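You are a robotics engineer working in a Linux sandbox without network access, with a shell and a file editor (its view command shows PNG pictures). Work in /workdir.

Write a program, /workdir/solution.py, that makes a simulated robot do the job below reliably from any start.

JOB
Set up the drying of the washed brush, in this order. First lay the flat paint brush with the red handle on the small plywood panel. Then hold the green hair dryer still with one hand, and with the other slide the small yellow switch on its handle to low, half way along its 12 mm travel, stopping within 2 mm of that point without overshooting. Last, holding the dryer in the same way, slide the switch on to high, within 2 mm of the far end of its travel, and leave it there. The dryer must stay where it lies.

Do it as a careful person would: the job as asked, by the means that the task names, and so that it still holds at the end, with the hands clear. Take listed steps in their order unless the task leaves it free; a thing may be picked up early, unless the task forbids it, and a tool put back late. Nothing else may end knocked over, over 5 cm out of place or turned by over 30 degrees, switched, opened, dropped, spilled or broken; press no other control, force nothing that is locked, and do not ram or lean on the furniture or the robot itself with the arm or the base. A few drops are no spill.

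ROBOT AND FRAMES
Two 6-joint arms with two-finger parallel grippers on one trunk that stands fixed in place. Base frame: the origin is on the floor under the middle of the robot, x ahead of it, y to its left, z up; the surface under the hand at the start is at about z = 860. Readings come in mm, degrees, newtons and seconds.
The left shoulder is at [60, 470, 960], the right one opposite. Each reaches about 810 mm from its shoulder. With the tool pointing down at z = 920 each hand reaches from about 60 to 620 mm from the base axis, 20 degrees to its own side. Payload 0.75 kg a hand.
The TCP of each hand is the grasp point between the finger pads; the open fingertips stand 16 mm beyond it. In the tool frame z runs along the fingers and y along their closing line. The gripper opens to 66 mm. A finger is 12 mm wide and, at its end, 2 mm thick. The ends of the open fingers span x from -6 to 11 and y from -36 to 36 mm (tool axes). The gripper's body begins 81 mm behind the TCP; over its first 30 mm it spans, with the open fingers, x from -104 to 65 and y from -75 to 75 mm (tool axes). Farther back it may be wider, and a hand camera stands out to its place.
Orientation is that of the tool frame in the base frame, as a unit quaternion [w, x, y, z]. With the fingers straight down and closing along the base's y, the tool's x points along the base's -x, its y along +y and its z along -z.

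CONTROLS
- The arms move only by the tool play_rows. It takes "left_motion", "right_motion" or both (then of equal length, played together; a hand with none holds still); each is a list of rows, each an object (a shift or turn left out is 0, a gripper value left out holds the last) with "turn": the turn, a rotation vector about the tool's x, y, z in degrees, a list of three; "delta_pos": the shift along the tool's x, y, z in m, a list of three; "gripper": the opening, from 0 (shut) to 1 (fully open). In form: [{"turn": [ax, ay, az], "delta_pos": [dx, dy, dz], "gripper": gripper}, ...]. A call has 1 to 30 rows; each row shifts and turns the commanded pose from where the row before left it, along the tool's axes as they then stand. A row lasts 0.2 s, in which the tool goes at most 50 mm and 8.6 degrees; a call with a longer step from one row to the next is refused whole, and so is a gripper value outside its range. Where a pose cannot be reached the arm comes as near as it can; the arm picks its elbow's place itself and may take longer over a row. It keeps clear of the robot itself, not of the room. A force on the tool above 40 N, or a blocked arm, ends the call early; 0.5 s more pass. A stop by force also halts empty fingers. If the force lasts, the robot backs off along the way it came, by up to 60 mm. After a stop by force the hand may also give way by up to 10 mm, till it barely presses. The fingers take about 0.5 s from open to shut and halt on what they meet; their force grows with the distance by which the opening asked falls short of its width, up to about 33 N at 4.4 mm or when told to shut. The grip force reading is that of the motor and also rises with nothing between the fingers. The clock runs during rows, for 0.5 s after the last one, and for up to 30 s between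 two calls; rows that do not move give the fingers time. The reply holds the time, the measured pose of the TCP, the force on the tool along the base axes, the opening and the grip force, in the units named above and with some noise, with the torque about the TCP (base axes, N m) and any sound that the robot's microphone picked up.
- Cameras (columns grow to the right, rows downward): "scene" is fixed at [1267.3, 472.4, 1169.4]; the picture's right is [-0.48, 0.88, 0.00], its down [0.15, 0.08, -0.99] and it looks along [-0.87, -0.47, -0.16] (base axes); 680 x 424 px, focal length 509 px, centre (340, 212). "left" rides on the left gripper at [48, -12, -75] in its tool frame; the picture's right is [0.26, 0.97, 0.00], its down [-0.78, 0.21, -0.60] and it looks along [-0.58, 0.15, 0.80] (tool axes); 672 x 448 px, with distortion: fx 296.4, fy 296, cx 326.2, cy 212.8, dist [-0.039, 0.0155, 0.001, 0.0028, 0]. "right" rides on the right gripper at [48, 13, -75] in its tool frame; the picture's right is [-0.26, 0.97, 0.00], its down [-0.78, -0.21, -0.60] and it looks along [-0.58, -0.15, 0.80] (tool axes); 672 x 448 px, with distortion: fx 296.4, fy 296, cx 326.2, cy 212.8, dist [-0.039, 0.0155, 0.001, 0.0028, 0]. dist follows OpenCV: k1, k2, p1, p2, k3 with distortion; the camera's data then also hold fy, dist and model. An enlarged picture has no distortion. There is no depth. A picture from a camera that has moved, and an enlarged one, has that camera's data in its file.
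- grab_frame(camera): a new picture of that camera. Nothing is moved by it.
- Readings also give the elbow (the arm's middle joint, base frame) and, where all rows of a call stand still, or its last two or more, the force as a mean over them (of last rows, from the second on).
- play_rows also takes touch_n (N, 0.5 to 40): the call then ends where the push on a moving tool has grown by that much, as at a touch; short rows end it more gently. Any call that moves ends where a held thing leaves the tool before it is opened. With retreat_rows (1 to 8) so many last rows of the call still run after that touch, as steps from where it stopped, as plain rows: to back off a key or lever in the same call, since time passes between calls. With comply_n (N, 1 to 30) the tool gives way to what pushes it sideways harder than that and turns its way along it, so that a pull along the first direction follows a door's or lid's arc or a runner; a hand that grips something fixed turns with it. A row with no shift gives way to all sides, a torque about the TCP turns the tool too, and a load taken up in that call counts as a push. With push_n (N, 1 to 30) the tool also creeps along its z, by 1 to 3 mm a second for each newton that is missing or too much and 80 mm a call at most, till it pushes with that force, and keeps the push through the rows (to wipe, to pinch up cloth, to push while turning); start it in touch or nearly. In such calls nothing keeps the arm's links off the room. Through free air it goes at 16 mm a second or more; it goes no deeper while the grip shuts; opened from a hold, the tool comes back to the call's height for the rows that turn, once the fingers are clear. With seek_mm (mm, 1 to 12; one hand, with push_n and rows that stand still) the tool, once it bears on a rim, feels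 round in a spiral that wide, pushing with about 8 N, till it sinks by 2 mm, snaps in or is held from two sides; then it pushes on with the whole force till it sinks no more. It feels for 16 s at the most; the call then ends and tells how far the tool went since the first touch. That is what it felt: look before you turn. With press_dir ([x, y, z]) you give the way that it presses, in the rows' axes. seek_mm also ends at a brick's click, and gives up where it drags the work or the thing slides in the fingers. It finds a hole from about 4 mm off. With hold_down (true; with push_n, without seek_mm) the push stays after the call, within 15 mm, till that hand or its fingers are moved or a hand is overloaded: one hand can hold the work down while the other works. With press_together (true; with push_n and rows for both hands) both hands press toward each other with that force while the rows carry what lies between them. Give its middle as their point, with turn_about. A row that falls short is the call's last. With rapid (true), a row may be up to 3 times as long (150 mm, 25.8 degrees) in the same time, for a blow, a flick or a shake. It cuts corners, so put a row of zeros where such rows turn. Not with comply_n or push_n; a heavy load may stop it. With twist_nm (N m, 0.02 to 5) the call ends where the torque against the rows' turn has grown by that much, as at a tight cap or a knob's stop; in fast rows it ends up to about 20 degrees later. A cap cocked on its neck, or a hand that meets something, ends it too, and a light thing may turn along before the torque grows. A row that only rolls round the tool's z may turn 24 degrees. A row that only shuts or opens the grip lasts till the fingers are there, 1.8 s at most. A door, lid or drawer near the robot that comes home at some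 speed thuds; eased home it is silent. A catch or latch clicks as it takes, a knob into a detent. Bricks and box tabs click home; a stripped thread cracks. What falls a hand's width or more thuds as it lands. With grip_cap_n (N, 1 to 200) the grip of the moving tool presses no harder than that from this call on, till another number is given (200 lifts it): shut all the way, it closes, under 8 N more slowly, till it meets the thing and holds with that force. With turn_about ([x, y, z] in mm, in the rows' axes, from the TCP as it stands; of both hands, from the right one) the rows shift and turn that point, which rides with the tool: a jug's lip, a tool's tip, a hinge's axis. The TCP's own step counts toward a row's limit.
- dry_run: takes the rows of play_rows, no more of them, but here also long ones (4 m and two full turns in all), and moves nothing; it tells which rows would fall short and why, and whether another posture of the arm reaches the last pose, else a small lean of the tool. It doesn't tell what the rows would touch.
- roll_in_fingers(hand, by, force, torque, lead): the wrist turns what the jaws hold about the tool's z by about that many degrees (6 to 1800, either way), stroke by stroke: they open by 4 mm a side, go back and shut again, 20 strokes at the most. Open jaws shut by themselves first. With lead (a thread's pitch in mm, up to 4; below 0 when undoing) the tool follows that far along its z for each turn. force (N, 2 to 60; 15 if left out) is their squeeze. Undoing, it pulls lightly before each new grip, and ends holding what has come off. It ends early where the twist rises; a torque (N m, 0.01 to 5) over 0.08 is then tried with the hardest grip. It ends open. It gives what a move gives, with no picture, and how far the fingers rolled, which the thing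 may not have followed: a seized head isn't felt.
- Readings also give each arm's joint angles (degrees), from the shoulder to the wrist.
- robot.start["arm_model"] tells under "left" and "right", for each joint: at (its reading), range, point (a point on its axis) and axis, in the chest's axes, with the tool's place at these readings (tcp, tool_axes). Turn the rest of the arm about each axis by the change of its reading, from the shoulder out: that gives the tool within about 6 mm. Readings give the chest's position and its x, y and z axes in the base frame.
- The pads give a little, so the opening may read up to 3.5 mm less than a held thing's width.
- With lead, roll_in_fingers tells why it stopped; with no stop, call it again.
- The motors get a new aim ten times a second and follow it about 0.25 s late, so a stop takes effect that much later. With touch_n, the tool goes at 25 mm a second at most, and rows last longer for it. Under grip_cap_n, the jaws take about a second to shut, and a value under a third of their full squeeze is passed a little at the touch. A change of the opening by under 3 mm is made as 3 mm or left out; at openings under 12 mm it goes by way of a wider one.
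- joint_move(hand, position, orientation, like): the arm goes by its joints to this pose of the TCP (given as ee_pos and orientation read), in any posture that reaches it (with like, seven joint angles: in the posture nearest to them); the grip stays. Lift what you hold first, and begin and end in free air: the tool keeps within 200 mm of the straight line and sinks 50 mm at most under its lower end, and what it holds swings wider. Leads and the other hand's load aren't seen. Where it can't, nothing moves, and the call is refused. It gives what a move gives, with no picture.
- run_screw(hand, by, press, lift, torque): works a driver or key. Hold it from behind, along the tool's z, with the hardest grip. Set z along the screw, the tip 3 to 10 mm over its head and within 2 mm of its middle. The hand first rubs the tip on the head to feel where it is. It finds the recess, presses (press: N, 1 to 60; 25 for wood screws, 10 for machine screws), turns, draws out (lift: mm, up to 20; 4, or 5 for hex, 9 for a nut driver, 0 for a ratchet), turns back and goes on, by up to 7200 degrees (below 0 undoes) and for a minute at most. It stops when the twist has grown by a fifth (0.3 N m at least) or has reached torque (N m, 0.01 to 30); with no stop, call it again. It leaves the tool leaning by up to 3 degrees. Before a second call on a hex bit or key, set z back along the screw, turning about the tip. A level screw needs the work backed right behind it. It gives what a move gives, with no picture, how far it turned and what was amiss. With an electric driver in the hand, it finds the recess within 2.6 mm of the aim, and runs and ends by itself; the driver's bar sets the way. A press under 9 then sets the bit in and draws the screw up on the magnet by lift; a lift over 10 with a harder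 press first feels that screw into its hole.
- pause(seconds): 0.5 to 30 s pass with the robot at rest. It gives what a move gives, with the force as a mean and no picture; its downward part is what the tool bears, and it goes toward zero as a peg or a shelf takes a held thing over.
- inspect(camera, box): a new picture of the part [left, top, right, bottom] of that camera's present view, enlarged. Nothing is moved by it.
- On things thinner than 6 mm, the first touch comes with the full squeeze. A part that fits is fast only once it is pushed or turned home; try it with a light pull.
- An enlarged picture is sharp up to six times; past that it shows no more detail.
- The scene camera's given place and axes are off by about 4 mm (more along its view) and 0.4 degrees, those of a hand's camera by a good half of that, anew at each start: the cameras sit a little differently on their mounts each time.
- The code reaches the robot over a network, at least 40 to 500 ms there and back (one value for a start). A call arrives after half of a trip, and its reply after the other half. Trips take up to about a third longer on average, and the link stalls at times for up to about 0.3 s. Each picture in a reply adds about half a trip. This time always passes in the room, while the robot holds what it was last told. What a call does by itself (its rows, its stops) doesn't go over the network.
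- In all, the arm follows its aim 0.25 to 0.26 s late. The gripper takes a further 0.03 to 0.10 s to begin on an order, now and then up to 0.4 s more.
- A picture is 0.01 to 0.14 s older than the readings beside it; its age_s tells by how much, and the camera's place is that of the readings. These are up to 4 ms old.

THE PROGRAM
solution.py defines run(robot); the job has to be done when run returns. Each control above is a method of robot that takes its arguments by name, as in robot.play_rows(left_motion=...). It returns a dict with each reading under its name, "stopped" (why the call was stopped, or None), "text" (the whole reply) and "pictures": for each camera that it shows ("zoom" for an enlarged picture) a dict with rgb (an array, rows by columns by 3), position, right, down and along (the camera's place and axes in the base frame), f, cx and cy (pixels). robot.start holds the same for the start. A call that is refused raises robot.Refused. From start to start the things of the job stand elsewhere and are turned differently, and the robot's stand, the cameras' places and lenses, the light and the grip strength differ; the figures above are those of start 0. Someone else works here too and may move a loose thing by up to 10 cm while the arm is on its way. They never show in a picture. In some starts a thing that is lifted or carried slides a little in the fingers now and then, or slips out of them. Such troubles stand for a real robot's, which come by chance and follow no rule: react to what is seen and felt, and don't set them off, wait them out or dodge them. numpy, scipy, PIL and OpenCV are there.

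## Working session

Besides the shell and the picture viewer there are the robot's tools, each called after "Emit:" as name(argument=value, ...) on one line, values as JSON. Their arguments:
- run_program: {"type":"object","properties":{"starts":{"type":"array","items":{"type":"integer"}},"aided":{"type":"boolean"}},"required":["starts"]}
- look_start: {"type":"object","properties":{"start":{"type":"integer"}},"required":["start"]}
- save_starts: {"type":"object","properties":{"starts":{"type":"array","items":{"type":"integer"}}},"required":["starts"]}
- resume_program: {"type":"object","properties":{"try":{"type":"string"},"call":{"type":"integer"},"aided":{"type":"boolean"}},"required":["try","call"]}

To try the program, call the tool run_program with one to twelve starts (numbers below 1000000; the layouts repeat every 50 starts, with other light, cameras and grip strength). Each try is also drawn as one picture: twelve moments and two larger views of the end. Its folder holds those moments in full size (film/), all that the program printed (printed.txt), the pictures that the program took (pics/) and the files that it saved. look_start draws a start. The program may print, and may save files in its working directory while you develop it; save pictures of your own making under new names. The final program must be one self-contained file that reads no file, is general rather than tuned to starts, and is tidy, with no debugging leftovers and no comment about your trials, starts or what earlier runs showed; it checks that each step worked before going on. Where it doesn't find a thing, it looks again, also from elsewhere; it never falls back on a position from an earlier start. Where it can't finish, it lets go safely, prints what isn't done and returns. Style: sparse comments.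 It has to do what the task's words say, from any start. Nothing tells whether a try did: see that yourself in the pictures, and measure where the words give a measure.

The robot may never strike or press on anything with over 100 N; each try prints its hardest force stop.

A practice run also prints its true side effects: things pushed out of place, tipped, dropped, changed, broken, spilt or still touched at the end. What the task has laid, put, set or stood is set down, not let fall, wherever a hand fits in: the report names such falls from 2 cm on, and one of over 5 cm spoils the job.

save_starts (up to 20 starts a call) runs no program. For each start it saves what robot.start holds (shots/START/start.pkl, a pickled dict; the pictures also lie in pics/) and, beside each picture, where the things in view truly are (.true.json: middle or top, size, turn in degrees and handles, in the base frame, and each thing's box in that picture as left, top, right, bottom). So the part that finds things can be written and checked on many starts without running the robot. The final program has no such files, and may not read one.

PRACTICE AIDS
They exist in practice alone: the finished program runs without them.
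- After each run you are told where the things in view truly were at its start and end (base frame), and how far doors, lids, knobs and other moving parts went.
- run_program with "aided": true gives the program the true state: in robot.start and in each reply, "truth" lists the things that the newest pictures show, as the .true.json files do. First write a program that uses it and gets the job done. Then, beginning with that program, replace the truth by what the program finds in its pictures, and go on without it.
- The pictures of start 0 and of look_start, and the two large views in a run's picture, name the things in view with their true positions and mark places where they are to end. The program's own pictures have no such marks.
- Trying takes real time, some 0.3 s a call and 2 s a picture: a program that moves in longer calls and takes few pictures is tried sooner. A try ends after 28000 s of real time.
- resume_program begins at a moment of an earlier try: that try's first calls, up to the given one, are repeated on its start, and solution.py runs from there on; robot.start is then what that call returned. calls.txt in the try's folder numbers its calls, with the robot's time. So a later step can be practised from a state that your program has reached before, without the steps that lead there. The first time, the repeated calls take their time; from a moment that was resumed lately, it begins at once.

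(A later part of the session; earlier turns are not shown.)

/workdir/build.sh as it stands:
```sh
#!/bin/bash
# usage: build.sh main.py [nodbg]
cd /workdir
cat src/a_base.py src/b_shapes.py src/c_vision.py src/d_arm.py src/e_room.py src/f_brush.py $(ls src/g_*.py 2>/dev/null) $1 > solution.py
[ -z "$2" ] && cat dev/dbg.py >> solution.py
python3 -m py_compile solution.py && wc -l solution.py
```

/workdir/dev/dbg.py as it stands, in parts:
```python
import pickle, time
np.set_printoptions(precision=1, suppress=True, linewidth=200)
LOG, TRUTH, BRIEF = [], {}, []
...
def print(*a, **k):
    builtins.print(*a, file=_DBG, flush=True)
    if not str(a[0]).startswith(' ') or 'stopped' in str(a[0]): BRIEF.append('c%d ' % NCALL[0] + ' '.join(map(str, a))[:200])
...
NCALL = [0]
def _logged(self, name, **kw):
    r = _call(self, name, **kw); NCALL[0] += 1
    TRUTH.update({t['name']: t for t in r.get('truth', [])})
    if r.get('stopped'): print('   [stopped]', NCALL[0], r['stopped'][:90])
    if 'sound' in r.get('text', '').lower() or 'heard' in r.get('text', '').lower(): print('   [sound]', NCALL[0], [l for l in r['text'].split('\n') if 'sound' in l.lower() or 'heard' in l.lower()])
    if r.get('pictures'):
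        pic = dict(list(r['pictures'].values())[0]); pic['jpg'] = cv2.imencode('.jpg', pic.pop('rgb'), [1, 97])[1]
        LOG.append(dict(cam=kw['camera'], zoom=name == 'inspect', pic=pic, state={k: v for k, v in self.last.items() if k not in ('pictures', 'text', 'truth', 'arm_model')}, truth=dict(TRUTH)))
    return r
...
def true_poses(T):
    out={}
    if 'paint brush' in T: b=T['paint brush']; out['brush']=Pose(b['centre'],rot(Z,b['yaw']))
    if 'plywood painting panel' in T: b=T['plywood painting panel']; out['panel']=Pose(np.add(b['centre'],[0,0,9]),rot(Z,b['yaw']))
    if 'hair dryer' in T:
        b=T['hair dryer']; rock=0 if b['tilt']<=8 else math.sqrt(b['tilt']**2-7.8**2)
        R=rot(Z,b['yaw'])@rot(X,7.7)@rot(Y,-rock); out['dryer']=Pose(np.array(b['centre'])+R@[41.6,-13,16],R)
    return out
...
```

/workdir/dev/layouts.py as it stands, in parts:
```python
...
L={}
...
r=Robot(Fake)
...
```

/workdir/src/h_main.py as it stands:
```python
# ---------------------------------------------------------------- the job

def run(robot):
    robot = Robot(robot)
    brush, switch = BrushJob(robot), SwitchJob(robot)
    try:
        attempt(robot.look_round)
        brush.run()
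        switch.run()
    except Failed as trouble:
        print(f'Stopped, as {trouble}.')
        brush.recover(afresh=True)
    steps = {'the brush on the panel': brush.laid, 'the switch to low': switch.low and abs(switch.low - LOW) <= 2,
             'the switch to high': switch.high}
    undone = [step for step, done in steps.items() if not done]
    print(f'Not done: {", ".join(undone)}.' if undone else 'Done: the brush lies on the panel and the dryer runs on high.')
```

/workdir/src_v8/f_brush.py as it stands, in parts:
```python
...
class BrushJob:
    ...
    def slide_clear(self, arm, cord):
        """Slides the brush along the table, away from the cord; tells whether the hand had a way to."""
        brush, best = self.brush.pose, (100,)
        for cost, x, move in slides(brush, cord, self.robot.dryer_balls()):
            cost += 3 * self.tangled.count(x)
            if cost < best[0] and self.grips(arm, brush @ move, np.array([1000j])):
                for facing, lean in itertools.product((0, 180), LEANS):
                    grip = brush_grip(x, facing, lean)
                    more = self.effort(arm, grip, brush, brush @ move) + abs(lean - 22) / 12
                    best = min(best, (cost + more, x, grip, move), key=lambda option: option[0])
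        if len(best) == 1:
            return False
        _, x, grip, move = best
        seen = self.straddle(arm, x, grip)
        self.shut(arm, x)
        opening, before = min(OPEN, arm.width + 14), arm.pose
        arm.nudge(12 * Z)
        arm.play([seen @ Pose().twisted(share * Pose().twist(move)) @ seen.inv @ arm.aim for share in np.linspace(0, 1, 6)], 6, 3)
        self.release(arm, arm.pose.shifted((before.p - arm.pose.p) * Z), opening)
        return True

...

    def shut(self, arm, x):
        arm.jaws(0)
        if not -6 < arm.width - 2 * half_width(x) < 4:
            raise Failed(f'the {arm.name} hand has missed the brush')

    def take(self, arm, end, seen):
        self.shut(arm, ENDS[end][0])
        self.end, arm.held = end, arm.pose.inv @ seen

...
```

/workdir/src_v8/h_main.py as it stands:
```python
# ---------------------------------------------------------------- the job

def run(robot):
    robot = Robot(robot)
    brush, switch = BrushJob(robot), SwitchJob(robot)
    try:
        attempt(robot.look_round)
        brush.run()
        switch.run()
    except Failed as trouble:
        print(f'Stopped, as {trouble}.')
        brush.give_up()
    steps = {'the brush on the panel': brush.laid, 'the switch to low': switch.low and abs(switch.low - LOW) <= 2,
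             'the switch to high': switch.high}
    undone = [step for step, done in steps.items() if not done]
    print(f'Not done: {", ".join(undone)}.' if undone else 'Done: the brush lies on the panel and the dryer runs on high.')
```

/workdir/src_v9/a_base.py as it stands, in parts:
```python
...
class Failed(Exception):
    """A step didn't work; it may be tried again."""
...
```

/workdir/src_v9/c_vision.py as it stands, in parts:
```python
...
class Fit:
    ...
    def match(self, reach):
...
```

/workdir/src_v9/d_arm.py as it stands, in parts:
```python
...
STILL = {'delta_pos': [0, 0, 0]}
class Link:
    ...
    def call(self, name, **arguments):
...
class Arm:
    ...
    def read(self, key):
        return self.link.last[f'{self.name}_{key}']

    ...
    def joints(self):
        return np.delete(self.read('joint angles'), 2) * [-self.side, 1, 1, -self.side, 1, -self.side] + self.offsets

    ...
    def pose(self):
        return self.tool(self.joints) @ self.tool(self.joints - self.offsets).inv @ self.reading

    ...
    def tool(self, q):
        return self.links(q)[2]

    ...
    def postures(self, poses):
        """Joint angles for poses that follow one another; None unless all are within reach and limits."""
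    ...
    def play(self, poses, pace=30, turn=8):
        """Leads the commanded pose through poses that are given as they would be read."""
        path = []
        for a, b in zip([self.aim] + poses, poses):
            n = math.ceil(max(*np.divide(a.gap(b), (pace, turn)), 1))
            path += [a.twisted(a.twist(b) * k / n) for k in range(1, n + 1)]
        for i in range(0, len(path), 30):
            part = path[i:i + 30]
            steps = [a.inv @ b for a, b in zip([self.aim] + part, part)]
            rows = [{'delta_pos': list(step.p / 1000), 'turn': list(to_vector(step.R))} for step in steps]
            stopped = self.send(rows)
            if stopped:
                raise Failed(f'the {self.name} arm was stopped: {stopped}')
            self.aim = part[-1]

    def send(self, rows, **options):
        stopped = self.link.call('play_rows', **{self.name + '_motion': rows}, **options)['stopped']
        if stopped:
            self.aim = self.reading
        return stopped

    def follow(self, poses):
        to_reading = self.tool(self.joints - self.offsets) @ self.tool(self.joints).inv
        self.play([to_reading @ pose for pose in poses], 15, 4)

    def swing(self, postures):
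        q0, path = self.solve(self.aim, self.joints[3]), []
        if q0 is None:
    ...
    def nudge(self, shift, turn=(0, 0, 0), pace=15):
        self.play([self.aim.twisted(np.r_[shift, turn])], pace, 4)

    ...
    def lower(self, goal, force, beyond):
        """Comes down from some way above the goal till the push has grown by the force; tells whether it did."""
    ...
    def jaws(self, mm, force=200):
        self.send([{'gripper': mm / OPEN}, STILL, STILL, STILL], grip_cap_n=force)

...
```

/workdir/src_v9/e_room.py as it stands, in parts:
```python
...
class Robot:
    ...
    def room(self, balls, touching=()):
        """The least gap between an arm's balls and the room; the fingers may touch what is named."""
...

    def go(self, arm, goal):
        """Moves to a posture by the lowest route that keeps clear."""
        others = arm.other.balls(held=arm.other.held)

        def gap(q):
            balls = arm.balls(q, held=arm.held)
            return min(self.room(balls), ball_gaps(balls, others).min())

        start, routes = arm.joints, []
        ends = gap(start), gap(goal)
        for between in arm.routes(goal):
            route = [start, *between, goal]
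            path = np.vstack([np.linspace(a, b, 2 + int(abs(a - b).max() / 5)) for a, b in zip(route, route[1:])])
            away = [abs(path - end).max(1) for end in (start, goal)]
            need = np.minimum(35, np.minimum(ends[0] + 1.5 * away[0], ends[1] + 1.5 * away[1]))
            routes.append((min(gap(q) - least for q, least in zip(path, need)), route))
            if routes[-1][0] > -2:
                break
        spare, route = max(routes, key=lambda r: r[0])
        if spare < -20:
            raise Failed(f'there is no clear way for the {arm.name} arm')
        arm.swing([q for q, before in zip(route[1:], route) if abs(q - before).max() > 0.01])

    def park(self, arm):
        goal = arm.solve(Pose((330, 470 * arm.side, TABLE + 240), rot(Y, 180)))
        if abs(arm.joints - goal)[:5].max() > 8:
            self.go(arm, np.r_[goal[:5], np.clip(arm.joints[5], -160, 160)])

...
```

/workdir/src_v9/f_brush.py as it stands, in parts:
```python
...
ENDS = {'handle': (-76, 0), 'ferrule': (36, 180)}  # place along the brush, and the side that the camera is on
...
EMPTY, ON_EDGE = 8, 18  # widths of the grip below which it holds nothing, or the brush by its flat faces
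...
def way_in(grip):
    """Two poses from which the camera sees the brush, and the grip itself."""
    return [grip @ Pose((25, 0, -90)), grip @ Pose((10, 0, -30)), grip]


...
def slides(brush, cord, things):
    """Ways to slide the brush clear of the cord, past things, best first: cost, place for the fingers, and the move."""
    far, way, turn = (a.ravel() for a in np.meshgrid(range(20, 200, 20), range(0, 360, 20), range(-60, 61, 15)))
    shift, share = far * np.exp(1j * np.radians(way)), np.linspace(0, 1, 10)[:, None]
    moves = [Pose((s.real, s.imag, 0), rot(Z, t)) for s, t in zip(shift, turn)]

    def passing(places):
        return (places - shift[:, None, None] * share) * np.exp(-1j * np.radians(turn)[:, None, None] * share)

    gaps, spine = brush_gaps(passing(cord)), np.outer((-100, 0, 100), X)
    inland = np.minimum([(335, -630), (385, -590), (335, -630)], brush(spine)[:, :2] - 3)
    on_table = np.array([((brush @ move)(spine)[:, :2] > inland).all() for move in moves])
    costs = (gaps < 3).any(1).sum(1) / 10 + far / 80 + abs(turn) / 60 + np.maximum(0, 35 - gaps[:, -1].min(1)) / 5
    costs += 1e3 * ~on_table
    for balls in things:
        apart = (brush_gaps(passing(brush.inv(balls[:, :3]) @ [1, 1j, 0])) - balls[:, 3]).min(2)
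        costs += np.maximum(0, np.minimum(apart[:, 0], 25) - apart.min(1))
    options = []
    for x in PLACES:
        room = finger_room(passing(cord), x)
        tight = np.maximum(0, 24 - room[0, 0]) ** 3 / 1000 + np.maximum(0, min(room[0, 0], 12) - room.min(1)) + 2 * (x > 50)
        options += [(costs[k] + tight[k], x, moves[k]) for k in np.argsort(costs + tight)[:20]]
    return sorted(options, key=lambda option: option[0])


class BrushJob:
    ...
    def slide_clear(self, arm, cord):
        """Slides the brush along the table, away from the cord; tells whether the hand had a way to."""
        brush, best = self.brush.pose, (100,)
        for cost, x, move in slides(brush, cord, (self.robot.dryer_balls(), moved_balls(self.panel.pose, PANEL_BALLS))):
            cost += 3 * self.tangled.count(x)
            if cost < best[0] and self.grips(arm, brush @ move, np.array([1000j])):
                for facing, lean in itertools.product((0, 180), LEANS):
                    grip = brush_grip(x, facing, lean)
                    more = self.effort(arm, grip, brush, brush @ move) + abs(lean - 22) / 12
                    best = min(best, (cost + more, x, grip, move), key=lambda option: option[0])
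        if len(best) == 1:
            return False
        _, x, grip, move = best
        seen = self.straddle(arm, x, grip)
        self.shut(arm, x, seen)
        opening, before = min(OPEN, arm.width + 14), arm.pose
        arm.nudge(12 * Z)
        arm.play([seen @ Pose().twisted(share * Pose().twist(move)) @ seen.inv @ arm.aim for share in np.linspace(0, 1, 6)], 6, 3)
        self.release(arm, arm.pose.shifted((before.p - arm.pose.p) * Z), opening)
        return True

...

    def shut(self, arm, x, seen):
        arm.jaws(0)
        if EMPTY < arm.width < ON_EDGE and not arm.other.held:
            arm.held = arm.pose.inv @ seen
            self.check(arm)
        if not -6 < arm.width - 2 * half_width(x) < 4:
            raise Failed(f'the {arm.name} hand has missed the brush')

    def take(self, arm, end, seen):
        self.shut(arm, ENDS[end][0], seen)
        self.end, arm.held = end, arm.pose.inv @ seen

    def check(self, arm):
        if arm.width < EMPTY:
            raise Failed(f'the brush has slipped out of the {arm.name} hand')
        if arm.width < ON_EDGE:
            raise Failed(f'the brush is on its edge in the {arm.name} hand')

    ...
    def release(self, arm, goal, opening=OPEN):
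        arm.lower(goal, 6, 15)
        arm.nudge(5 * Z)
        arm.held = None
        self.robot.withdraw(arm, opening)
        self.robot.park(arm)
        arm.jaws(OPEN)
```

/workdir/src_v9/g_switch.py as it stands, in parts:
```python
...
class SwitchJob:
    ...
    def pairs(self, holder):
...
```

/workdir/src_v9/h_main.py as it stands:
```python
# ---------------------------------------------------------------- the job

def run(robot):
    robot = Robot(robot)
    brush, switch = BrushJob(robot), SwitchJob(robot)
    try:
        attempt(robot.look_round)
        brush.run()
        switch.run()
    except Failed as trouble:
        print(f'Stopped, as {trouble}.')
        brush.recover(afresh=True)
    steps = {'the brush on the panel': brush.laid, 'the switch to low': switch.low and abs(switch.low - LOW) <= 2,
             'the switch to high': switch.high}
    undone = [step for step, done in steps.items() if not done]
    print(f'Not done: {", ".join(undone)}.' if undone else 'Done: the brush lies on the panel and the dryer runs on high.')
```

```bash
cd /workdir; cat > dev/plans1.py <<'E'
exec(open('/workdir/dev/layouts.py').read())
for n in [int(a) for a in sys.argv[1:]]:
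    T=L[n]
    r.panel.pose,r.dryer.pose=T['panel'],T['dryer']
    J=SwitchJob(r)
    opts=sorted([o for a in (r.left,r.right) for o in J.pairs(a)],key=lambda o:o[0])
    print('%2d'%n,T['dryer'].p[:2],'%4.0f'%T['dryer'].yaw,len(opts))
    for c,arm,h,p in opts[:20]:
        q=np.array(arm.postures(h.way_in(r.dryer.pose)))
        print(' %.1f %s w%d own %.1f'%(c,arm.name[0],h.width,h.cost),h.tool.p,h.tool.R[:,2]*10,'j2',q[:,1],'j3',q[:,2],'j4',q[:,3],'j5',q[:,4],'j6',q[:,5])
E
python3 dev/plans1.py 1 5; grep -h " plan " runs/*_start{1,51,101,151,201,251,301,351,401,25,75,125,175,225}/dbg.txt 2>/dev/null | cut -c1-150
```

```text
 1 [ 534. -231.]  -90 14
 19.1 l w0 own 15.5 [-132.   75.   15.] [ 7.  6. -4.] j2 [44. 65. 67.] j3 [63. 27. 31.] j4 [30. -1. -2.] j5 [-1. 15.  9.] j6 [-120.  -89.  -88.]
 19.3 l w0 own 15.5 [-127.   70.   15.] [ 7.  6. -4.] j2 [44. 65. 67.] j3 [63. 27. 31.] j4 [-26.   1.   2.] j5 [-1. 14.  9.] j6 [116.  89.  88.]
 20.6 l w0 own 18.2 [-133.   68.   16.] [ 7.  6. -5.] j2 [43. 65. 65.] j3 [59. 22. 29.] j4 [-2. -1. -1.] j5 [10. 25. 18.] j6 [-88. -89. -89.]
 20.6 l w0 own 18.2 [-128.   62.   16.] [ 7.  6. -5.] j2 [43. 65. 66.] j3 [60. 23. 29.] j4 [2. 1. 1.] j5 [ 9. 24. 17.] j6 [88. 89. 89.]
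 21.5 l w0 own 15.6 [-132.   75.   14.] [ 7.  6. -3.] j2 [45. 63. 66.] j3 [66. 34. 36.] j4 [ 2. -5. 36.] j5 [-10.   4.  -1.] j6 [ -92.  -85. -126.]
 21.6 l w0 own 18.3 [-134.   67.   15.] [ 7.  6. -4.] j2 [43. 61. 63.] j3 [66. 35. 38.] j4 [10. -2. -4.] j5 [-2. 10.  5.] j6 [-100.  -88.  -86.]
 21.6 l w0 own 15.6 [-127.   69.   14.] [ 7.  6. -3.] j2 [45. 63. 66.] j3 [66. 34. 36.] j4 [ -2.   5. -31.] j5 [-10.   4.  -1.] j6 [ 92.  85. 121.]
 21.7 l w0 own 18.3 [-129.   62.   15.] [ 7.  6. -4.] j2 [43. 61. 63.] j3 [66. 35. 38.] j4 [-9.  2.  4.] j5 [-2. 10.  5.] j6 [99. 88. 86.]
 23.6 l w0 own 18.4 [-134.   67.   14.] [ 7.  6. -3.] j2 [43. 60. 63.] j3 [69. 40. 41.] j4 [  2. -18.   6.] j5 [-11.   1.  -4.] j6 [-92. -72. -96.]
 23.7 l w0 own 18.4 [-129.   61.   14.] [ 7.  6. -3.] j2 [43. 60. 63.] j3 [69. 40. 41.] j4 [-2. 20. -6.] j5 [-12.   1.  -4.] j6 [92. 70. 96.]
 24.7 l w0 own 21.5 [-128.   74.   23.] [ 7.  6. -4.] j2 [44. 65. 67.] j3 [62. 24. 29.] j4 [0. 0. 0.] j5 [ 1. 17. 10.] j6 [-0. -0. -0.]
 25.2 l w0 own 21.6 [-129.   74.   22.] [ 7.  6. -3.] j2 [44. 63. 66.] j3 [66. 33. 35.] j4 [0. 0. 0.] j5 [-9.  6.  1.] j6 [ 0. -0. -0.]
 26.8 l w0 own 24.3 [-130.   66.   22.] [ 7.  6. -4.] j2 [42. 61. 63.] j3 [65. 33. 36.] j4 [-0.  0.  0.] j5 [-1. 12.  6.] j6 [ 0. -0. -0.]
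 27.3 l w0 own 24.4 [-131.   65.   21.] [ 7.  6. -3.] j2 [43. 60. 63.] j3 [69. 39. 41.] j4 [ 0. -0.  0.] j5 [-10.   2.  -2.] j6 [ 0.  0. -0.]
 5 [ 578. -198.]   91 57
 13.6 l w0 own 9.8 [ 31. 100.  24.] [-5. -9. -1.] j2 [47. 64. 66.] j3 [60. 30. 33.] j4 [94. 76. 84.] j5 [37. 34. 34.] j6 [-13.  10.   0.]
 13.6 l w0 own 9.8 [42. 83. 27.] [-10.  -2.  -2.] j2 [47. 64. 66.] j3 [60. 30. 33.] j4 [-94. -76. -83.] j5 [37. 35. 34.] j6 [ 13. -10.  -1.]
 13.7 l w0 own 9.6 [40. 90. 29.] [-8. -6. -3.] j2 [38. 54. 56.] j3 [66. 40. 44.] j4 [-3. -1. -2.] j5 [ 8. 17. 11.] j6 [-87. -89. -88.]
 13.7 l w0 own 9.6 [36. 96. 27.] [-8. -6. -3.] j2 [38. 54. 56.] j3 [66. 40. 44.] j4 [3. 1. 2.] j5 [ 8. 17. 11.] j6 [87. 89. 88.]
 14.2 l w0 own 9.4 [36. 96. 29.] [-7. -5. -4.] j2 [40. 63. 61.] j3 [55. 19. 30.] j4 [1. 1. 1.] j5 [25. 38. 29.] j6 [89. 89. 89.]
 14.3 l w0 own 9.4 [40. 90. 31.] [-7. -5. -4.] j2 [40. 63. 61.] j3 [55. 18. 30.] j4 [-1. -0. -1.] j5 [25. 39. 29.] j6 [-89. -89. -89.]
 14.4 l w0 own 9.4 [21. 96. 28.] [-8. -5. -3.] j2 [41. 61. 62.] j3 [61. 28. 34.] j4 [2. 1. 1.] j5 [11. 23. 17.] j6 [88. 89. 89.]
 14.4 l w0 own 9.8 [37. 96. 24.] [-8. -6. -1.] j2 [38. 53. 56.] j3 [76. 51. 53.] j4 [-2. -7. -3.] j5 [-13.  -3.  -8.] j6 [92. 97. 93.]
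 14.4 l w0 own 9.8 [41. 90. 26.] [-8. -6. -1.] j2 [38. 53. 56.] j3 [76. 51. 53.] j4 [2. 7. 3.] j5 [-13.  -3.  -8.] j6 [-92. -97. -93.]
 14.4 l w0 own 9.4 [24. 90. 30.] [-8. -5. -3.] j2 [41. 61. 62.] j3 [60. 27. 34.] j4 [-2. -1. -1.] j5 [11. 24. 17.] j6 [-88. -89. -89.]
 14.5 l w0 own 9.7 [41. 90. 28.] [-8. -6. -2.] j2 [37. 53. 56.] j3 [72. 47. 50.] j4 [  6.  -4. -36.] j5 [-4.  6.  1.] j6 [-96. -86. -54.]
 14.5 l w0 own 9.7 [37. 96. 26.] [-8. -6. -2.] j2 [38. 53. 56.] j3 [72. 47. 50.] j4 [-6.  4. 43.] j5 [-4.  6.  1.] j6 [96. 86. 47.]
 14.6 l w0 own 9.7 [ 31. 100.  25.] [-5. -8. -2.] j2 [46. 66. 67.] j3 [56. 21. 28.] j4 [80. 60. 68.] j5 [36. 38. 35.] j6 [ 1. 26. 15.]
 14.6 l w0 own 9.7 [42. 84. 28.] [-10.  -2.  -3.] j2 [46. 66. 67.] j3 [56. 21. 28.] j4 [-79. -60. -68.] j5 [36. 38. 35.] j6 [ -1. -26. -16.]
 14.8 l w0 own 12.2 [42. 94. 24.] [-10.  -2.  -2.] j2 [45. 61. 63.] j3 [63. 36. 38.] j4 [-95. -80. -88.] j5 [37. 34. 33.] j6 [15. -4.  5.]
 14.9 l w0 own 11.8 [ 36. 107.  26.] [-7. -5. -4.] j2 [39. 58. 58.] j3 [58. 29. 37.] j4 [1. 1. 1.] j5 [23. 33. 26.] j6 [89. 89. 89.]
 14.9 l w0 own 11.8 [ 40. 101.  28.] [-7. -5. -4.] j2 [39. 58. 58.] j3 [58. 29. 36.] j4 [-1. -1. -1.] j5 [23. 33. 26.] j6 [-89. -89. -89.]
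 15.0 l w0 own 12.2 [ 31. 111.  21.] [-5. -8. -1.] j2 [45. 61. 63.] j3 [63. 36. 38.] j4 [96. 80. 88.] j5 [37. 34. 33.] j6 [-15.   4.  -5.]
 15.2 l w0 own 9.5 [21. 96. 26.] [-8. -5. -2.] j2 [40. 58. 60.] j3 [67. 38. 41.] j4 [-17.   2.   4.] j5 [-1. 10.  5.] j6 [107.  88.  86.]
 15.2 l w0 own 9.5 [25. 90. 28.] [-8. -5. -2.] j2 [40. 58. 60.] j3 [67. 38. 41.] j4 [19. -2. -4.] j5 [-1. 10.  5.] j6 [-109.  -88.  -86.]
 plan c76-83 2.0s holder left w 0 cost 15.6 at [-128.2   73.7   21.8] z [ 0.7  0.6 -0.3] push 0.0 x [1. 0. 0.] z [ 0. -0. -1.]
 plan c88-94 2.1s holder left w 0 cost 15.6 at [-128.2   73.9   21.8] z [ 0.7  0.6 -0.3] push 0.0 x [1. 0. 0.] z [ 0. -0. -1.]
 plan c99-105 2.0s holder left w 0 cost 18.3 at [-133.2   67.2   15.2] z [ 0.7  0.6 -0.4] push 0.0 x [1. 0. 0.] z [ 0. -0. -1.]
 plan c114-120 2.0s holder left w 0 cost 18.3 at [-128.1   61.7   15.1] z [ 0.7  0.6 -0.4] push 0.0 x [1. 0. 0.] z [ 0. -0. -1.]
 plan c79-86 2.1s holder left w 0 cost 18.3 at [-133.3   67.    15.2] z [ 0.7  0.6 -0.4] push 0.0 x [1. 0. 0.] z [ 0. -0. -1.]
 plan c76-83 2.6s holder left w 0 cost 18.3 at [-133.7   67.2   15.1] z [ 0.7  0.6 -0.4] push 0.0 x [1. 0. 0.] z [ 0. -0. -1.]
 plan c92-98 2.4s holder left w 0 cost 18.3 at [-128.3   61.7   15. ] z [ 0.7  0.6 -0.4] push 0.0 x [1. 0. 0.] z [ 0. -0. -1.]
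 plan c75-82 2.6s holder left w 0 cost 18.3 at [-133.6   67.2   15.1] z [ 0.7  0.6 -0.4] push 0.0 x [1. 0. 0.] z [ 0. -0. -1.]
 plan c109-116 2.0s holder left w 0 cost 18.3 at [-133.5   67.2   15.1] z [ 0.7  0.6 -0.4] push 0.0 x [1. 0. 0.] z [ 0. -0. -1.]
 plan c126-133 2.0s holder left w 0 cost 10.2 at [  9. -83.  16.] z [-0.6  0.6 -0.5] push 2.9 x [-0.8 -0.4  0.4] z [-0.4 -0.2 -0.9]
 plan c140-146 2.5s holder left w 0 cost 18.3 at [-128.1   61.6   15. ] z [ 0.7  0.6 -0.4] push 0.0 x [1. 0. 0.] z [ 0. -0. -1.]
 plan c79-86 3.3s holder left w 0 cost 8.2 at [36.5 96.  32.4] z [-0.6 -0.6 -0.6] push 4.1 x [ 0.8 -0.1  0.6] z [ 0.6 -0.1 -0.8]
 plan c71-78 3.4s holder left w 0 cost 8.2 at [36.9 95.8 32.3] z [-0.6 -0.6 -0.6] push 4.1 x [ 0.8 -0.1  0.6] z [ 0.6 -0.1 -0.8]
 plan c86-93 3.0s holder left w 0 cost 8.2 at [36.6 95.8 32.4] z [-0.6 -0.6 -0.6] push 4.1 x [ 0.8 -0.1  0.6] z [ 0.6 -0.1 -0.8]
 plan c113-120 3.6s holder left w 0 cost 8.2 at [36.5 95.8 32.4] z [-0.6 -0.6 -0.6] push 4.1 x [ 0.8 -0.1  0.6] z [ 0.6 -0.1 -0.8]
```

```bash
cd /workdir; cat > dev/e8.py <<'E'
# ---------------------------------------------------------------- experiment: commanded pose after a row falls short
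def run(robot):
    import builtins, re
    R = Robot(robot); a = R.left
    def send(rows):
        r = R.link.call('play_rows', left_motion=rows)
        short = [v for k, v in r.items() if 'out of reach' in k]
        builtins.print(r['clock'], r['stopped'], short, r['left_ee_pos'], r['left_joint angles'])
        return short
    start = a.reading; builtins.print(start.p)
    for _ in range(2):
        short = send([{'delta_pos': [-0.03, 0, 0]}] * 16 + [STILL] * 2)
        k = int(re.findall(r'row (\d+)', str(short))[0])
        send([STILL] * 3)
        send([{'delta_pos': [0.03, 0, 0]}] * k + [STILL] * 3)
E
./build.sh dev/e8.py
```

```text
1645 solution.py
```

Emit:
run_program(starts=[0], aided=true)

```text
start 0: the program ran to its end; ended at 12 s after 6 calls; force stops 0; side effects: none; picture: runs/045_start0/film.png
truly, at the start (base frame, mm): paint brush middle [552.0, -397.0, 868.0], turned -136.0 degrees; plywood painting panel middle [406.0, 245.0, 869.0], turned 85.0 degrees; hair dryer middle [401.0, -119.0, 891.0], turned -140.0 degrees; hair dryer switch middle [358.0, -134.0, 910.0], slid to -0.0 (shut 0.0, open 12.0); hair dryer impeller middle [399.0, -205.0, 900.0], turned to -0.5 degrees (shut 0.0, open 360.0); spray can cap middle [635.0, 500.0, 1034.0], turned -80.0 degrees; black spray can middle [635.0, 500.0, 943.0], turned -80.0 degrees; webbing spray can middle [597.0, 672.0, 929.0], turned -53.0 degrees; spray can cap middle [770.0, 465.0, 1034.0], turned -105.0 degrees; white spray can middle [770.0, 465.0, 943.0], turned -105.0 degrees; grey painted glass shard middle [421.0, 856.0, 865.0], turned -90.0 degrees
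truly, at the end (base frame, mm): paint brush middle [552.0, -397.0, 868.0], turned -136.0 degrees; plywood painting panel middle [406.0, 245.0, 869.0], turned 85.0 degrees; hair dryer middle [401.0, -119.0, 891.0], turned -140.0 degrees; hair dryer switch middle [358.0, -134.0, 910.0], slid to -0.0 (shut 0.0, open 12.0); hair dryer impeller middle [399.0, -205.0, 900.0], turned to -0.5 degrees (shut 0.0, open 360.0); spray can cap middle [635.0, 500.0, 1034.0], turned -80.0 degrees; black spray can middle [635.0, 500.0, 943.0], turned -80.0 degrees; webbing spray can middle [597.0, 672.0, 929.0], turned -53.0 degrees; spray can cap middle [770.0, 465.0, 1034.0], turned -105.0 degrees; white spray can middle [770.0, 465.0, 943.0], turned -105.0 degrees; grey painted glass shard middle [421.0, 856.0, 865.0], turned -90.0 degrees
truly, parts that move: hair dryer switch slides from 0 (shut) to 12 (open) mm: -0 at the start, -0 to -0 on the way, -0 at the end; hair dryer impeller turns from 0 (shut) to 360 (open) degrees: -0.5 at the start, -0.5 to -0.5 on the way, -0.5 at the end
[ 396.2  470.8 1089.1]
2.1 None ['row 6 (row 6: joint 5 at its end (1 is at the shoulder); short by 7.0 mm and 0.0 degrees)'] [567.2, 471.3, 1091.6] [-0.1, 42.4, 0.0, 17.7, -0.1, 119.7, -0.2]
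3.4 None [] [568.2, 471.4, 1085.7] [-0.1, 43.3, 0.0, 17.2, -0.1, 120.1, -0.2]
6.0 None [] [393.1, 470.7, 1083.1] [-0.1, -4.0, 0.0, 90.2, -0.1, 95.2, -0.2]
8.1 None ['row 7 (row 7: joint 5 at its end (1 is at the shoulder); short by 28.0 mm and 0.0 degrees)'] [568.9, 470.5, 1088.7] [-0.1, 43.1, 0.0, 16.9, -0.1, 119.8, -0.1]
9.3 None [] [569.0, 470.7, 1086.6] [0.0, 43.6, 0.0, 16.4, -0.1, 120.2, -0.1]
12.1 None [] [363.3, 469.8, 1083.4] [0.1, -9.7, 0.0, 96.4, -0.1, 94.6, 0.0]
```

```bash
cd /workdir; python3 - <<'E'
import glob,re,numpy as np
M=[]
for f in sorted(glob.glob('runs/03[3-9]_*/dbg.txt')+glob.glob('runs/04[01]_*/dbg.txt')):
    for l in open(f):
        m=re.match(r' go (c\S+) \S+ (\w+) \[(.*?)\] miss \[(.*?)\]',l)
        if m:
            v=np.array(m[4].split(),float); M.append((np.linalg.norm(v),f.split('/')[1],m[1],m[2],m[3],v))
print(len(M),np.percentile([m[0] for m in M],[50,90,99]))
for m in sorted(M,key=lambda m:-m[0])[:32]: print('%.0f'%m[0],*m[1:])
E
```

```text
2123 [ 5.63382641 12.0884224  39.69489642]
541 041_start401 c124-125 left   0.  -16.5  99.8  -0.   96.7 -95.1 [-229.8  478.9  100.7]
538 041_start401 c127-128 left   0.  -16.5  99.8  -0.   96.7 -75.4 [-228.9  475.8  102. ]
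287 041_start401 c133-134 left -36.2  43.7  55.6 -53.   39.1  65.5 [ 121.9  196.3 -170.1]
172 041_start401 c131-132 left  -55.    30.3   68.5    3.7   21.2 -154.2 [  12.7  135.1 -105.5]
43 038_start24 c75-76 right  -7.9   4.8  67.9  -0.8  92.4 153.  [ 1.5 -0.3 43.2]
43 038_start24 c189-190 right  -7.9   4.8  67.9  -0.8  92.4 153.  [ 1.3  1.5 42.9]
43 038_start24 c56-57 right  -7.9   4.8  67.9  -0.8  92.4 153.  [-0.3  0.1 42.6]
42 038_start24 c94-95 right  -7.9   4.8  67.9  -0.8  92.4 153.  [ 0.2  0.6 42.4]
42 038_start24 c170-171 right  -7.9   4.8  67.9  -0.8  92.4 153.  [ 0.2  0.7 42.3]
42 038_start24 c151-152 right  -7.9   4.8  67.9  -0.8  92.4 153.  [ 1.   1.5 42.1]
42 038_start24 c113-114 right  -7.9   4.8  67.9  -0.8  92.4 153.  [ 1.7 -0.4 42.1]
42 038_start24 c132-133 right  -7.9   4.8  67.9  -0.8  92.4 153.  [ 1.6 -0.5 42.1]
42 038_start24 c227-228 right  -7.9   4.8  67.9  -0.8  92.4 153.  [ 0.9  2.3 41.9]
42 038_start24 c208-209 right  -7.9   4.8  67.9  -0.8  92.4 153.  [ 1.3  1.4 41.6]
40 038_start24 c223-224 right  41.3  -1.   80.7  -1.8  70.4 153.5 [ 3.9 -2.9 40.1]
40 038_start24 c90-91 right  41.3  -1.   80.7  -1.8  70.4 153.5 [ 3.3 -4.2 39.8]
40 038_start24 c242-243 right  41.3  -1.   80.7  -1.8  70.4 153.5 [ 3.9 -2.2 39.9]
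40 038_start24 c128-129 right  41.3  -1.   80.7  -1.8  70.4 153.5 [ 3.1 -3.8 39.7]
40 038_start24 c204-205 right  41.3  -1.   80.7  -1.8  70.4 153.5 [ 3.4 -2.6 39.7]
40 038_start24 c109-110 right  41.3  -1.   80.7  -1.8  70.4 153.5 [ 3.6 -4.4 39.5]
40 038_start24 c185-186 right  41.3  -1.   80.7  -1.8  70.4 153.5 [ 3.3 -2.9 39.6]
40 038_start24 c147-148 right  41.3  -1.   80.7  -1.8  70.4 153.5 [ 3.6 -3.5 39.4]
40 038_start24 c166-167 right  41.3  -1.   80.7  -1.8  70.4 153.5 [ 3.3 -2.4 39.4]
40 038_start24 c71-72 right  41.3  -1.   80.7  -1.8  70.4 153.5 [ 3.3 -5.1 39.1]
39 038_start24 c52-53 right  41.3  -1.   80.7  -1.8  70.4 153.5 [ 2.4 -5.2 39. ]
38 038_start24 c246-247 right  -7.9   4.8  67.9  -0.8  92.4 153.  [ 0.8  2.8 38.3]
37 041_start401 c255-259 right   0.  -16.5  99.8  -0.   96.7 -61.1 [-5.5  6.4 36.4]
36 038_start24 c96-97 right   0.  -16.5  99.8   0.   96.8 152.4 [ 1.4  0.2 36. ]
36 038_start24 c77-78 right   0.  -16.5  99.8   0.   96.8 152.5 [ 1.2  0.  35.9]
36 038_start24 c115-116 right   0.  -16.5  99.8   0.   96.8 152.3 [ 1.   0.9 35.6]
36 038_start24 c48-49 right   0.  -16.5  99.8   0.   96.8 104.5 [ 3.6 -2.1 35.3]
35 038_start24 c134-135 right   0.  -16.5  99.8   0.   96.8 152.2 [ 2.5  1.4 35. ]
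```

```bash
cd /workdir; grep -v "  f0" runs/038_start24/dbg.txt | sed -n 8,40p | cut -c1-200; sed -n 170,186p runs/041_start401/dbg.txt | cut -c1-200; cat dev/e5.py;  python3 - <<'E'
import glob,re,numpy as np
for f in sorted(glob.glob('runs/03[3-9]_*/dbg.txt')+glob.glob('runs/04[01]_*/dbg.txt')):
    M=[]
    for l in open(f):
        m=re.match(r' go (c\S+) \S+ (\w+) \[(.*?)\] miss \[(.*?)\]',l)
        if m:
            v=np.array(m[4].split(),float)
            if np.linalg.norm(v)>19: M.append('%s %s %.0f'%(m[1],m[2][0],v[2]))
    if M: print(f,M[:8])
E
```

```text
 go c10-11 0.0s left [   0.   -16.5   99.8    0.    96.8 -151.6] miss [-2.6  0.1  5.4] w 66.0
 go c11-12 0.0s right [ 46.7  26.3  46.5  -1.2  92.3 124.4] miss [ 0.4  1.3 -2.6] w 66.0
 learn c13-13 0.0s True right dryer L [ 0.3 -0.  -0.3  0.7  1.5 -0.1] R [ 0.9  0.  -0.3 -2.4 -1.2  0.5] up [1.2 8. ] err [ 2.9  5.4  1.4  1.2 -0.4  0.9] lens [ 48.8  11.7 -77.2] True
 go c14-15 0.0s right [  9.3  12.8  53.2  -0.8  99.  152.8] miss [-7.2 -0.  11.8] w 66.0
  straddle -76 [ 0.4 -0.  -0.9]
 go c16-18 0.1s right [  28.     0.1  111.2  -25.8   61.5 -103. ] miss [-0.6  0.2  6.6] w 66.0
 settle c18-19 0.0s right miss [-0.6 -0.9  2.6 -0.1 -0.4 -0.3] lag [ 1.1  0.8 -7.8]
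 settle c20-23 0.0s right miss [ 0.1 -0.2 -0.9 -0.2  0.4 -0.1] lag [0.5 2.3 5.4]
 jaws c25-26 0.0s right (np.float64(50.30927835051546),) w 50.1 F 0.0
 settle c26-28 0.0s right miss [ 1.2  1.6  1.2  0.2 -0.4  0.1] lag [-3.5 -0.2  1.2]
 lower c28-38 0.0s right True tip [ 440. -380.  864.] F [-1.1, 1.4, 13.9]
 jaws c39-40 0.0s right (0,) w 30.2 F 33.0
 take c39-40 0.0s (None, 'right handle in hand [-75.7  -0.8  -4.4]', 'true', array([-57.4,  50.5,  -4.2]))
DROP right 0.8 [345.8  27.8 958.9]
   [sound] 44 ['heard: thud']
 jaws c43-44 0.0s right (66.0,) w 66.0 F 0.0
 jaws c44-45 0.0s right (0,) w 0.0 F 25.3
Brush: dropped.
 jaws c45-46 0.0s right (66.0,) w 66.0 F 0.1
 go c48-49 0.0s right [  0.  -16.5  99.8   0.   96.8 104.5] miss [ 3.6 -2.1 35.3] w 66.0
 go c50-51 0.0s right [ 58.6  29.2  39.   -3.5  82.  126.5] miss [ 4.6  0.8 30.6] w 66.0
 go c52-53 0.0s right [ 41.3  -1.   80.7  -1.8  70.4 153.5] miss [ 2.4 -5.2 39. ] w 66.0
 go c54-55 0.0s right [ 19.4   6.8  65.2  -0.8  93.  152.9] miss [ 6.3 -0.9 29.6] w 66.0
 go c56-57 0.0s right [ -7.9   4.8  67.9  -0.8  92.4 153. ] miss [-0.3  0.1 42.6] w 66.0
 go c58-59 0.0s right [  0.  -16.5  99.8   0.   96.8 152.3] miss [ 0.9 -0.7 34.2] w 66.0
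 go c59-60 0.0s left [ -55.1    3.7   85.7    3.3   45.7 -154.6] miss [ 2.2 -4.7 -2.9] w 66.0
 go c61-62 0.0s left [ -41.6   -0.8   79.8    1.9   71.1 -153.7] miss [-1.2  2.4 12.5] w 66.0
 go c63-64 0.0s left [ -19.6    7.3   63.8    0.9   93.9 -153.1] miss [ 3.  -1.8 -1.1] w 66.0
 go c65-66 0.0s left [   7.7    5.2   66.6    0.9   93.2 -153.2] miss [-3.1 -2.1  8.5] w 66.0
Brush: the brush is not to be seen.
 go c67-68 0.0s left [   0.   -16.5   99.8    0.    96.8 -152.4] miss [-3.1 -2.4  4.1] w 66.0
 go c69-70 0.0s right [ 58.6  29.2  39.   -3.5  82.  126.5] miss [ 6.9  1.  31. ] w 66.0
 go c71-72 0.0s right [ 41.3  -1.   80.7  -1.8  70.4 153.5] miss [ 3.3 -5.1 39.1] w 66.0
   [sound] 246 ['heard: click']
 jaws c245-246 0.0s right (np.float64(25.8100097741917),) w 25.5 F 0.0
 watch c246-247 0.2s w 25.8/25.5 tip [3.  3.6 8.5] s 12.00 true 12.0 off -8.4 dryer [551.0, -179.0, 893.0] -94.0 14
 push_to c238-247 0.6s False
 jaws c247-248 0.0s right (np.float64(33.95151803191176),) w 34.6 F 0.1
 watch c249-250 0.2s w 34.0/34.6 tip [3.4 0.3 8.5] s 12.05 true 12.0 off -11.8 dryer [551.0, -179.0, 893.0] -95.0 14
 let_rest c247-250 0.2s None
 jaws c250-251 0.0s right (40.0,) w 40.3 F 0.1
 watch c252-253 0.2s w 40.0/40.3 tip [ 5.  -1.6 37.8] s 12.04 true 12.0 off -13.6 dryer [551.0, -179.0, 893.0] -95.0 14
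The switch rests at 12.0 mm.
 go c255-259 0.2s right [  0.  -16.5  99.8  -0.   96.7 -61.1] miss [-5.5  6.4 36.4] w 40.3
 jaws c259-260 0.0s right (66.0,) w 66.1 F 0.0
 go c262-264 0.1s left [  0.  -16.5  99.8  -0.   96.7  44. ] miss [ 9.6 -3.3 20.5] w 0.0
 jaws c264-265 0.0s left (66.0,) w 66.1 F 0.0
Done: the brush lies on the panel and the dryer runs on high.


# ---------------------------------------------------------------- experiment
import random
def run(robot):
    rng = random.Random(int(robot.start['right_ee_pos'][0] * 10 + robot.start['left_ee_pos'][1] * 1000))
    hand, share = 'right', round(rng.uniform(0.3, 0.75), 2)
    done = []
    _swing = Arm.swing
    def swing(self, postures):
        if self.held and self.name == hand and not done:
            done.append(1)
            route = np.array([self.joints] + list(postures)); L = np.r_[0, np.cumsum(abs(np.diff(route, axis=0))[:, :3].max(1) + 1e-3)]
            at = share * L[-1]
            _swing(self, [q for q, l in zip(route[1:], L[1:]) if l < at] + [np.array([np.interp(at, L, route[:, j]) for j in range(6)])])
            print('DROP', hand, share, (self.pose @ self.held).p)
            self.jaws(OPEN); self.jaws(0)
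            raise Failed('dropped')
        _swing(self, postures)
    Arm.swing = swing
    robot = Robot(robot)
    brush = BrushJob(robot)
    try:
        attempt(robot.look_round)
        brush.run()
    except Failed as e:
        print('Stopped', e); brush.recover(True)
runs/035_start88/dbg.txt ['c10-11 r 21']
runs/038_start24/dbg.txt ['c48-49 r 35', 'c50-51 r 31', 'c52-53 r 39', 'c54-55 r 30', 'c56-57 r 43', 'c58-59 r 34', 'c69-70 r 31', 'c71-72 r 39']
runs/039_start16/dbg.txt ['c72-74 r 29']
runs/039_start34/dbg.txt ['c184-185 r 21']
runs/039_start9/dbg.txt ['c254-255 r 18']
runs/040_start34/dbg.txt ['c0-1 r -22']
runs/041_start401/dbg.txt ['c124-125 l 101', 'c127-128 l 102', 'c131-132 l -106', 'c133-134 l -170', 'c137-139 l 27', 'c255-259 r 36', 'c262-264 l 20']
runs/041_start403/dbg.txt ['c127-129 r 20']
runs/041_start404/dbg.txt ['c80-81 r 28']
```

```bash
cd /workdir; python3 - <<'E'
import re
def sub(f,a,b):
    s=open(f).read(); assert s.count(a)==1,(f,a,s.count(a)); open(f,'w').write(s.replace(a,b))
sub('src/d_arm.py','''        """Leads the commanded pose through poses that are given as they would be read."""''','''        """Leads the commanded pose through poses that are given as they would be read, as far as the arm reaches."""''')
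sub('src/d_arm.py','''            stopped = self.send(rows)
            if stopped:
                raise Failed(f'the {self.name} arm was stopped: {stopped}')
            self.aim = part[-1]

    def send(self, rows, **options):
        stopped = self.link.call('play_rows', **{self.name + '_motion': rows}, **options)['stopped']
        if stopped:
            self.aim = self.reading
        return stopped
''','''            self.aim = part[-1]
            if not self.send(rows):
                if self.link.last['stopped']:
                    raise Failed(f'the {self.name} arm was stopped: {self.link.last["stopped"]}')
                return

    def send(self, rows, **options):
        """Tells whether all rows were played; if not, the command stays where the tool is."""
        reply = self.link.call('play_rows', **{self.name + '_motion': rows}, **options)
        cut_short = reply['stopped'] or any('out of reach' in key for key in reply)
        if cut_short:
            self.aim = self.reading
        return not cut_short
''')
sub('src/d_arm.py','''    def follow(self, poses):
        to_reading = self.tool(self.joints - self.offsets) @ self.tool(self.joints).inv
        self.play([to_reading @ pose for pose in poses], 15, 4)

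''','')
sub('src/e_room.py','''    def go(self, arm, goal):
        """Moves to a posture by the lowest route that keeps clear."""
        others''','''    def route(self, arm, goal):
        """The postures of the lowest route to a goal that keeps clear."""
        others''')
sub('src/e_room.py','''        arm.swing([q for q, before in zip(route[1:], route) if abs(q - before).max() > 0.01])
''','''        return [q for q, before in zip(route[1:], route) if abs(q - before).max() > 0.01]

    def go(self, arm, goal):
        """Moves to a posture; a wrist that is straight may turn over on the way, which takes another try."""
        for _ in range(3):
            arm.swing(self.route(arm, goal))
            if np.less(arm.pose.gap(arm.tool(goal)), (40, 12)).all() and abs(arm.joints[3] - goal[3]) < 110:
                return
        raise Failed(f'the {arm.name} arm does not get to its place')
''')
sub('src/f_brush.py','''        self.shut(arm, x, seen)
        opening''','''        self.shut(arm, x)
        opening''')
sub('src/f_brush.py','''    def shut(self, arm, x, seen):
        arm.jaws(0)
        if EMPTY < arm.width < ON_EDGE and not arm.other.held:
            arm.held = arm.pose.inv @ seen
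            self.check(arm)
''','''    def shut(self, arm, x):
        arm.jaws(0)
''')
sub('src/f_brush.py','''        self.shut(arm, ENDS[end][0], seen)''','''        self.shut(arm, ENDS[end][0])''')
sub('src/f_brush.py','''        tight = np.maximum(0, 24 - room[0, 0]) ** 3 / 1000 + np.maximum(0, min(room[0, 0], 12) - room.min(1)) + 2 * (x > 50)
''','''        tight = np.maximum(0, 24 - room[0, 0]) ** 3 / 1000 + np.maximum(0, min(room[0, 0], 12) - room.min(1))
        tight += 0 if -80 < x < 50 else 2
''')
sub('src/f_brush.py','''        arm.lower(goal, 6, 15)
        arm.nudge(5 * Z)
        arm.held = None''','''        if arm.pose.p[2] > goal.p[2] + 5:
            arm.lower(goal, 6, 15)
            arm.nudge(5 * Z)
        arm.held = None''')
sub('dev/dbg.py','''    if 'sound' in''','''    for k in r:
        if 'out of reach' in k: print('   [short stopped]', NCALL[0], k[:5], len(kw.get('left_motion') or kw.get('right_motion') or []), re.sub(r'\\(1 is at the shoulder\\)|row \\d+: ', '', r[k])[:70])
    if 'sound' in''')
sub('dev/dbg.py','import pickle, time','import pickle, time, re')
E
grep -n "follow(" src/*.py dev/dbg.py; grep -n "\.send(" src/*.py
cat > dev/e7.py <<'E'
# ---------------------------------------------------------------- experiment: stuck wrist
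def run(robot):
    class W:
        Refused = robot.Refused
        def __getattr__(self, k): return getattr(robot, k)
    w = W(); start = dict(robot.start); pics = {}; truth = []
    for cam in ('scene', 'left', 'right'):
        r = robot.grab_frame(camera=cam); pics[cam] = r['pictures'][cam]; truth += r.get('truth', [])
    start['pictures'] = pics; start['truth'] = truth; w.start = start
    R = Robot(w)
    T = true_poses(TRUTH)
    R.dryer.pose = T['dryer']
    import builtins
    call = R.link.call
    def c2(name, **k):
        r = call(name, **k)
        builtins.print(name, len(k.get('left_motion', [])), r['left_ee_pos'], r.get('left_joint angles'))
        return r
    R.link.call = c2
    builtins.print(R.left.joints)
    try:
        R.park(R.left)
        builtins.print(R.left.joints)
    except Failed as e: builtins.print('Stopped', e)
E
./build.sh dev/e7.py
```

```text
src/c_vision.py:284:    def follow(place, way):
src/c_vision.py:303:        lines, totals = zip(*(follow(starts[k], sign * ways[way]) for sign in (1, -1)))
src/d_arm.py:159:            if not self.send(rows):
src/d_arm.py:224:        self.send([{'gripper': mm / OPEN}, STILL, STILL, STILL], grip_cap_n=force)
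1662 solution.py
```

Emit:
resume_program(try="041_start401", call=125, aided=true)

```text
start 401: the program ran to its end; ended at 236 s after 5 calls; force stops 0; side effects: none; picture: runs/046_start401/film.png
truly, at the start (base frame, mm): paint brush middle [519.0, -402.0, 868.0], turned -50.0 degrees; plywood painting panel middle [455.0, 216.0, 869.0], turned -165.0 degrees; hair dryer middle [549.0, -189.0, 892.0], turned -90.0 degrees; hair dryer switch middle [534.0, -231.0, 911.0], slid to -0.0 (shut 0.0, open 12.0); hair dryer impeller middle [615.0, -245.0, 900.0], turned to -1.0 degrees (shut 0.0, open 360.0)
truly, at the end (base frame, mm): paint brush middle [449.0, 211.0, 886.0], turned -164.0 degrees; plywood painting panel middle [456.0, 214.0, 869.0], turned -165.0 degrees; hair dryer middle [549.0, -189.0, 892.0], turned -90.0 degrees; hair dryer switch middle [534.0, -231.0, 911.0], slid to -0.0 (shut 0.0, open 12.0); spray can cap middle [685.0, 450.0, 1034.0], turned -80.0 degrees; black spray can middle [685.0, 450.0, 943.0], turned -80.0 degrees; webbing spray can middle [647.0, 622.0, 929.0], turned -53.0 degrees; hair dryer impeller middle [615.0, -245.0, 900.0], turned to -1.0 degrees (shut 0.0, open 360.0); grey painted glass shard middle [471.0, 806.0, 865.0], turned -90.0 degrees
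truly, parts that move: hair dryer switch slides from 0 (shut) to 12 (open) mm: -0 at the start, -0 to -0 on the way, -0 at the end; hair dryer impeller turns from 0 (shut) to 360 (open) degrees: -1 at the start, -1 to -1 on the way, -1 at the end
[   6.4  -20.2  104.1 -174.3  -92.1   92.4]
play_rows 30 [382.2, 416.3, 1123.0] [-0.6, -18.2, 0.0, 100.5, 16.9, 79.4, -92.1]
play_rows 4 [326.5, 465.2, 1103.9] [0.3, -17.9, 0.0, 100.3, 1.0, 96.2, -91.7]
[ -0.3 -17.9 100.3  -1.   96.2  91.7]
```

```bash
cd /workdir; python3 - <<'E'
def sub(f,a,b):
    s=open(f).read(); assert s.count(a)==1,(f,a,s.count(a)); open(f,'w').write(s.replace(a,b))
sub('src/d_arm.py','''            self.aim = part[-1]
            if not self.send(rows):
                if self.link.last['stopped']:
                    raise Failed(f'the {self.name} arm was stopped: {self.link.last["stopped"]}')
                return
''','''            if not self.send(rows):
                if self.link.last['stopped']:
                    raise Failed(f'the {self.name} arm was stopped: {self.link.last["stopped"]}')
                return
            self.aim = part[-1]
''')
E
./build.sh src/h_main.py
```

```text
1654 solution.py
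```

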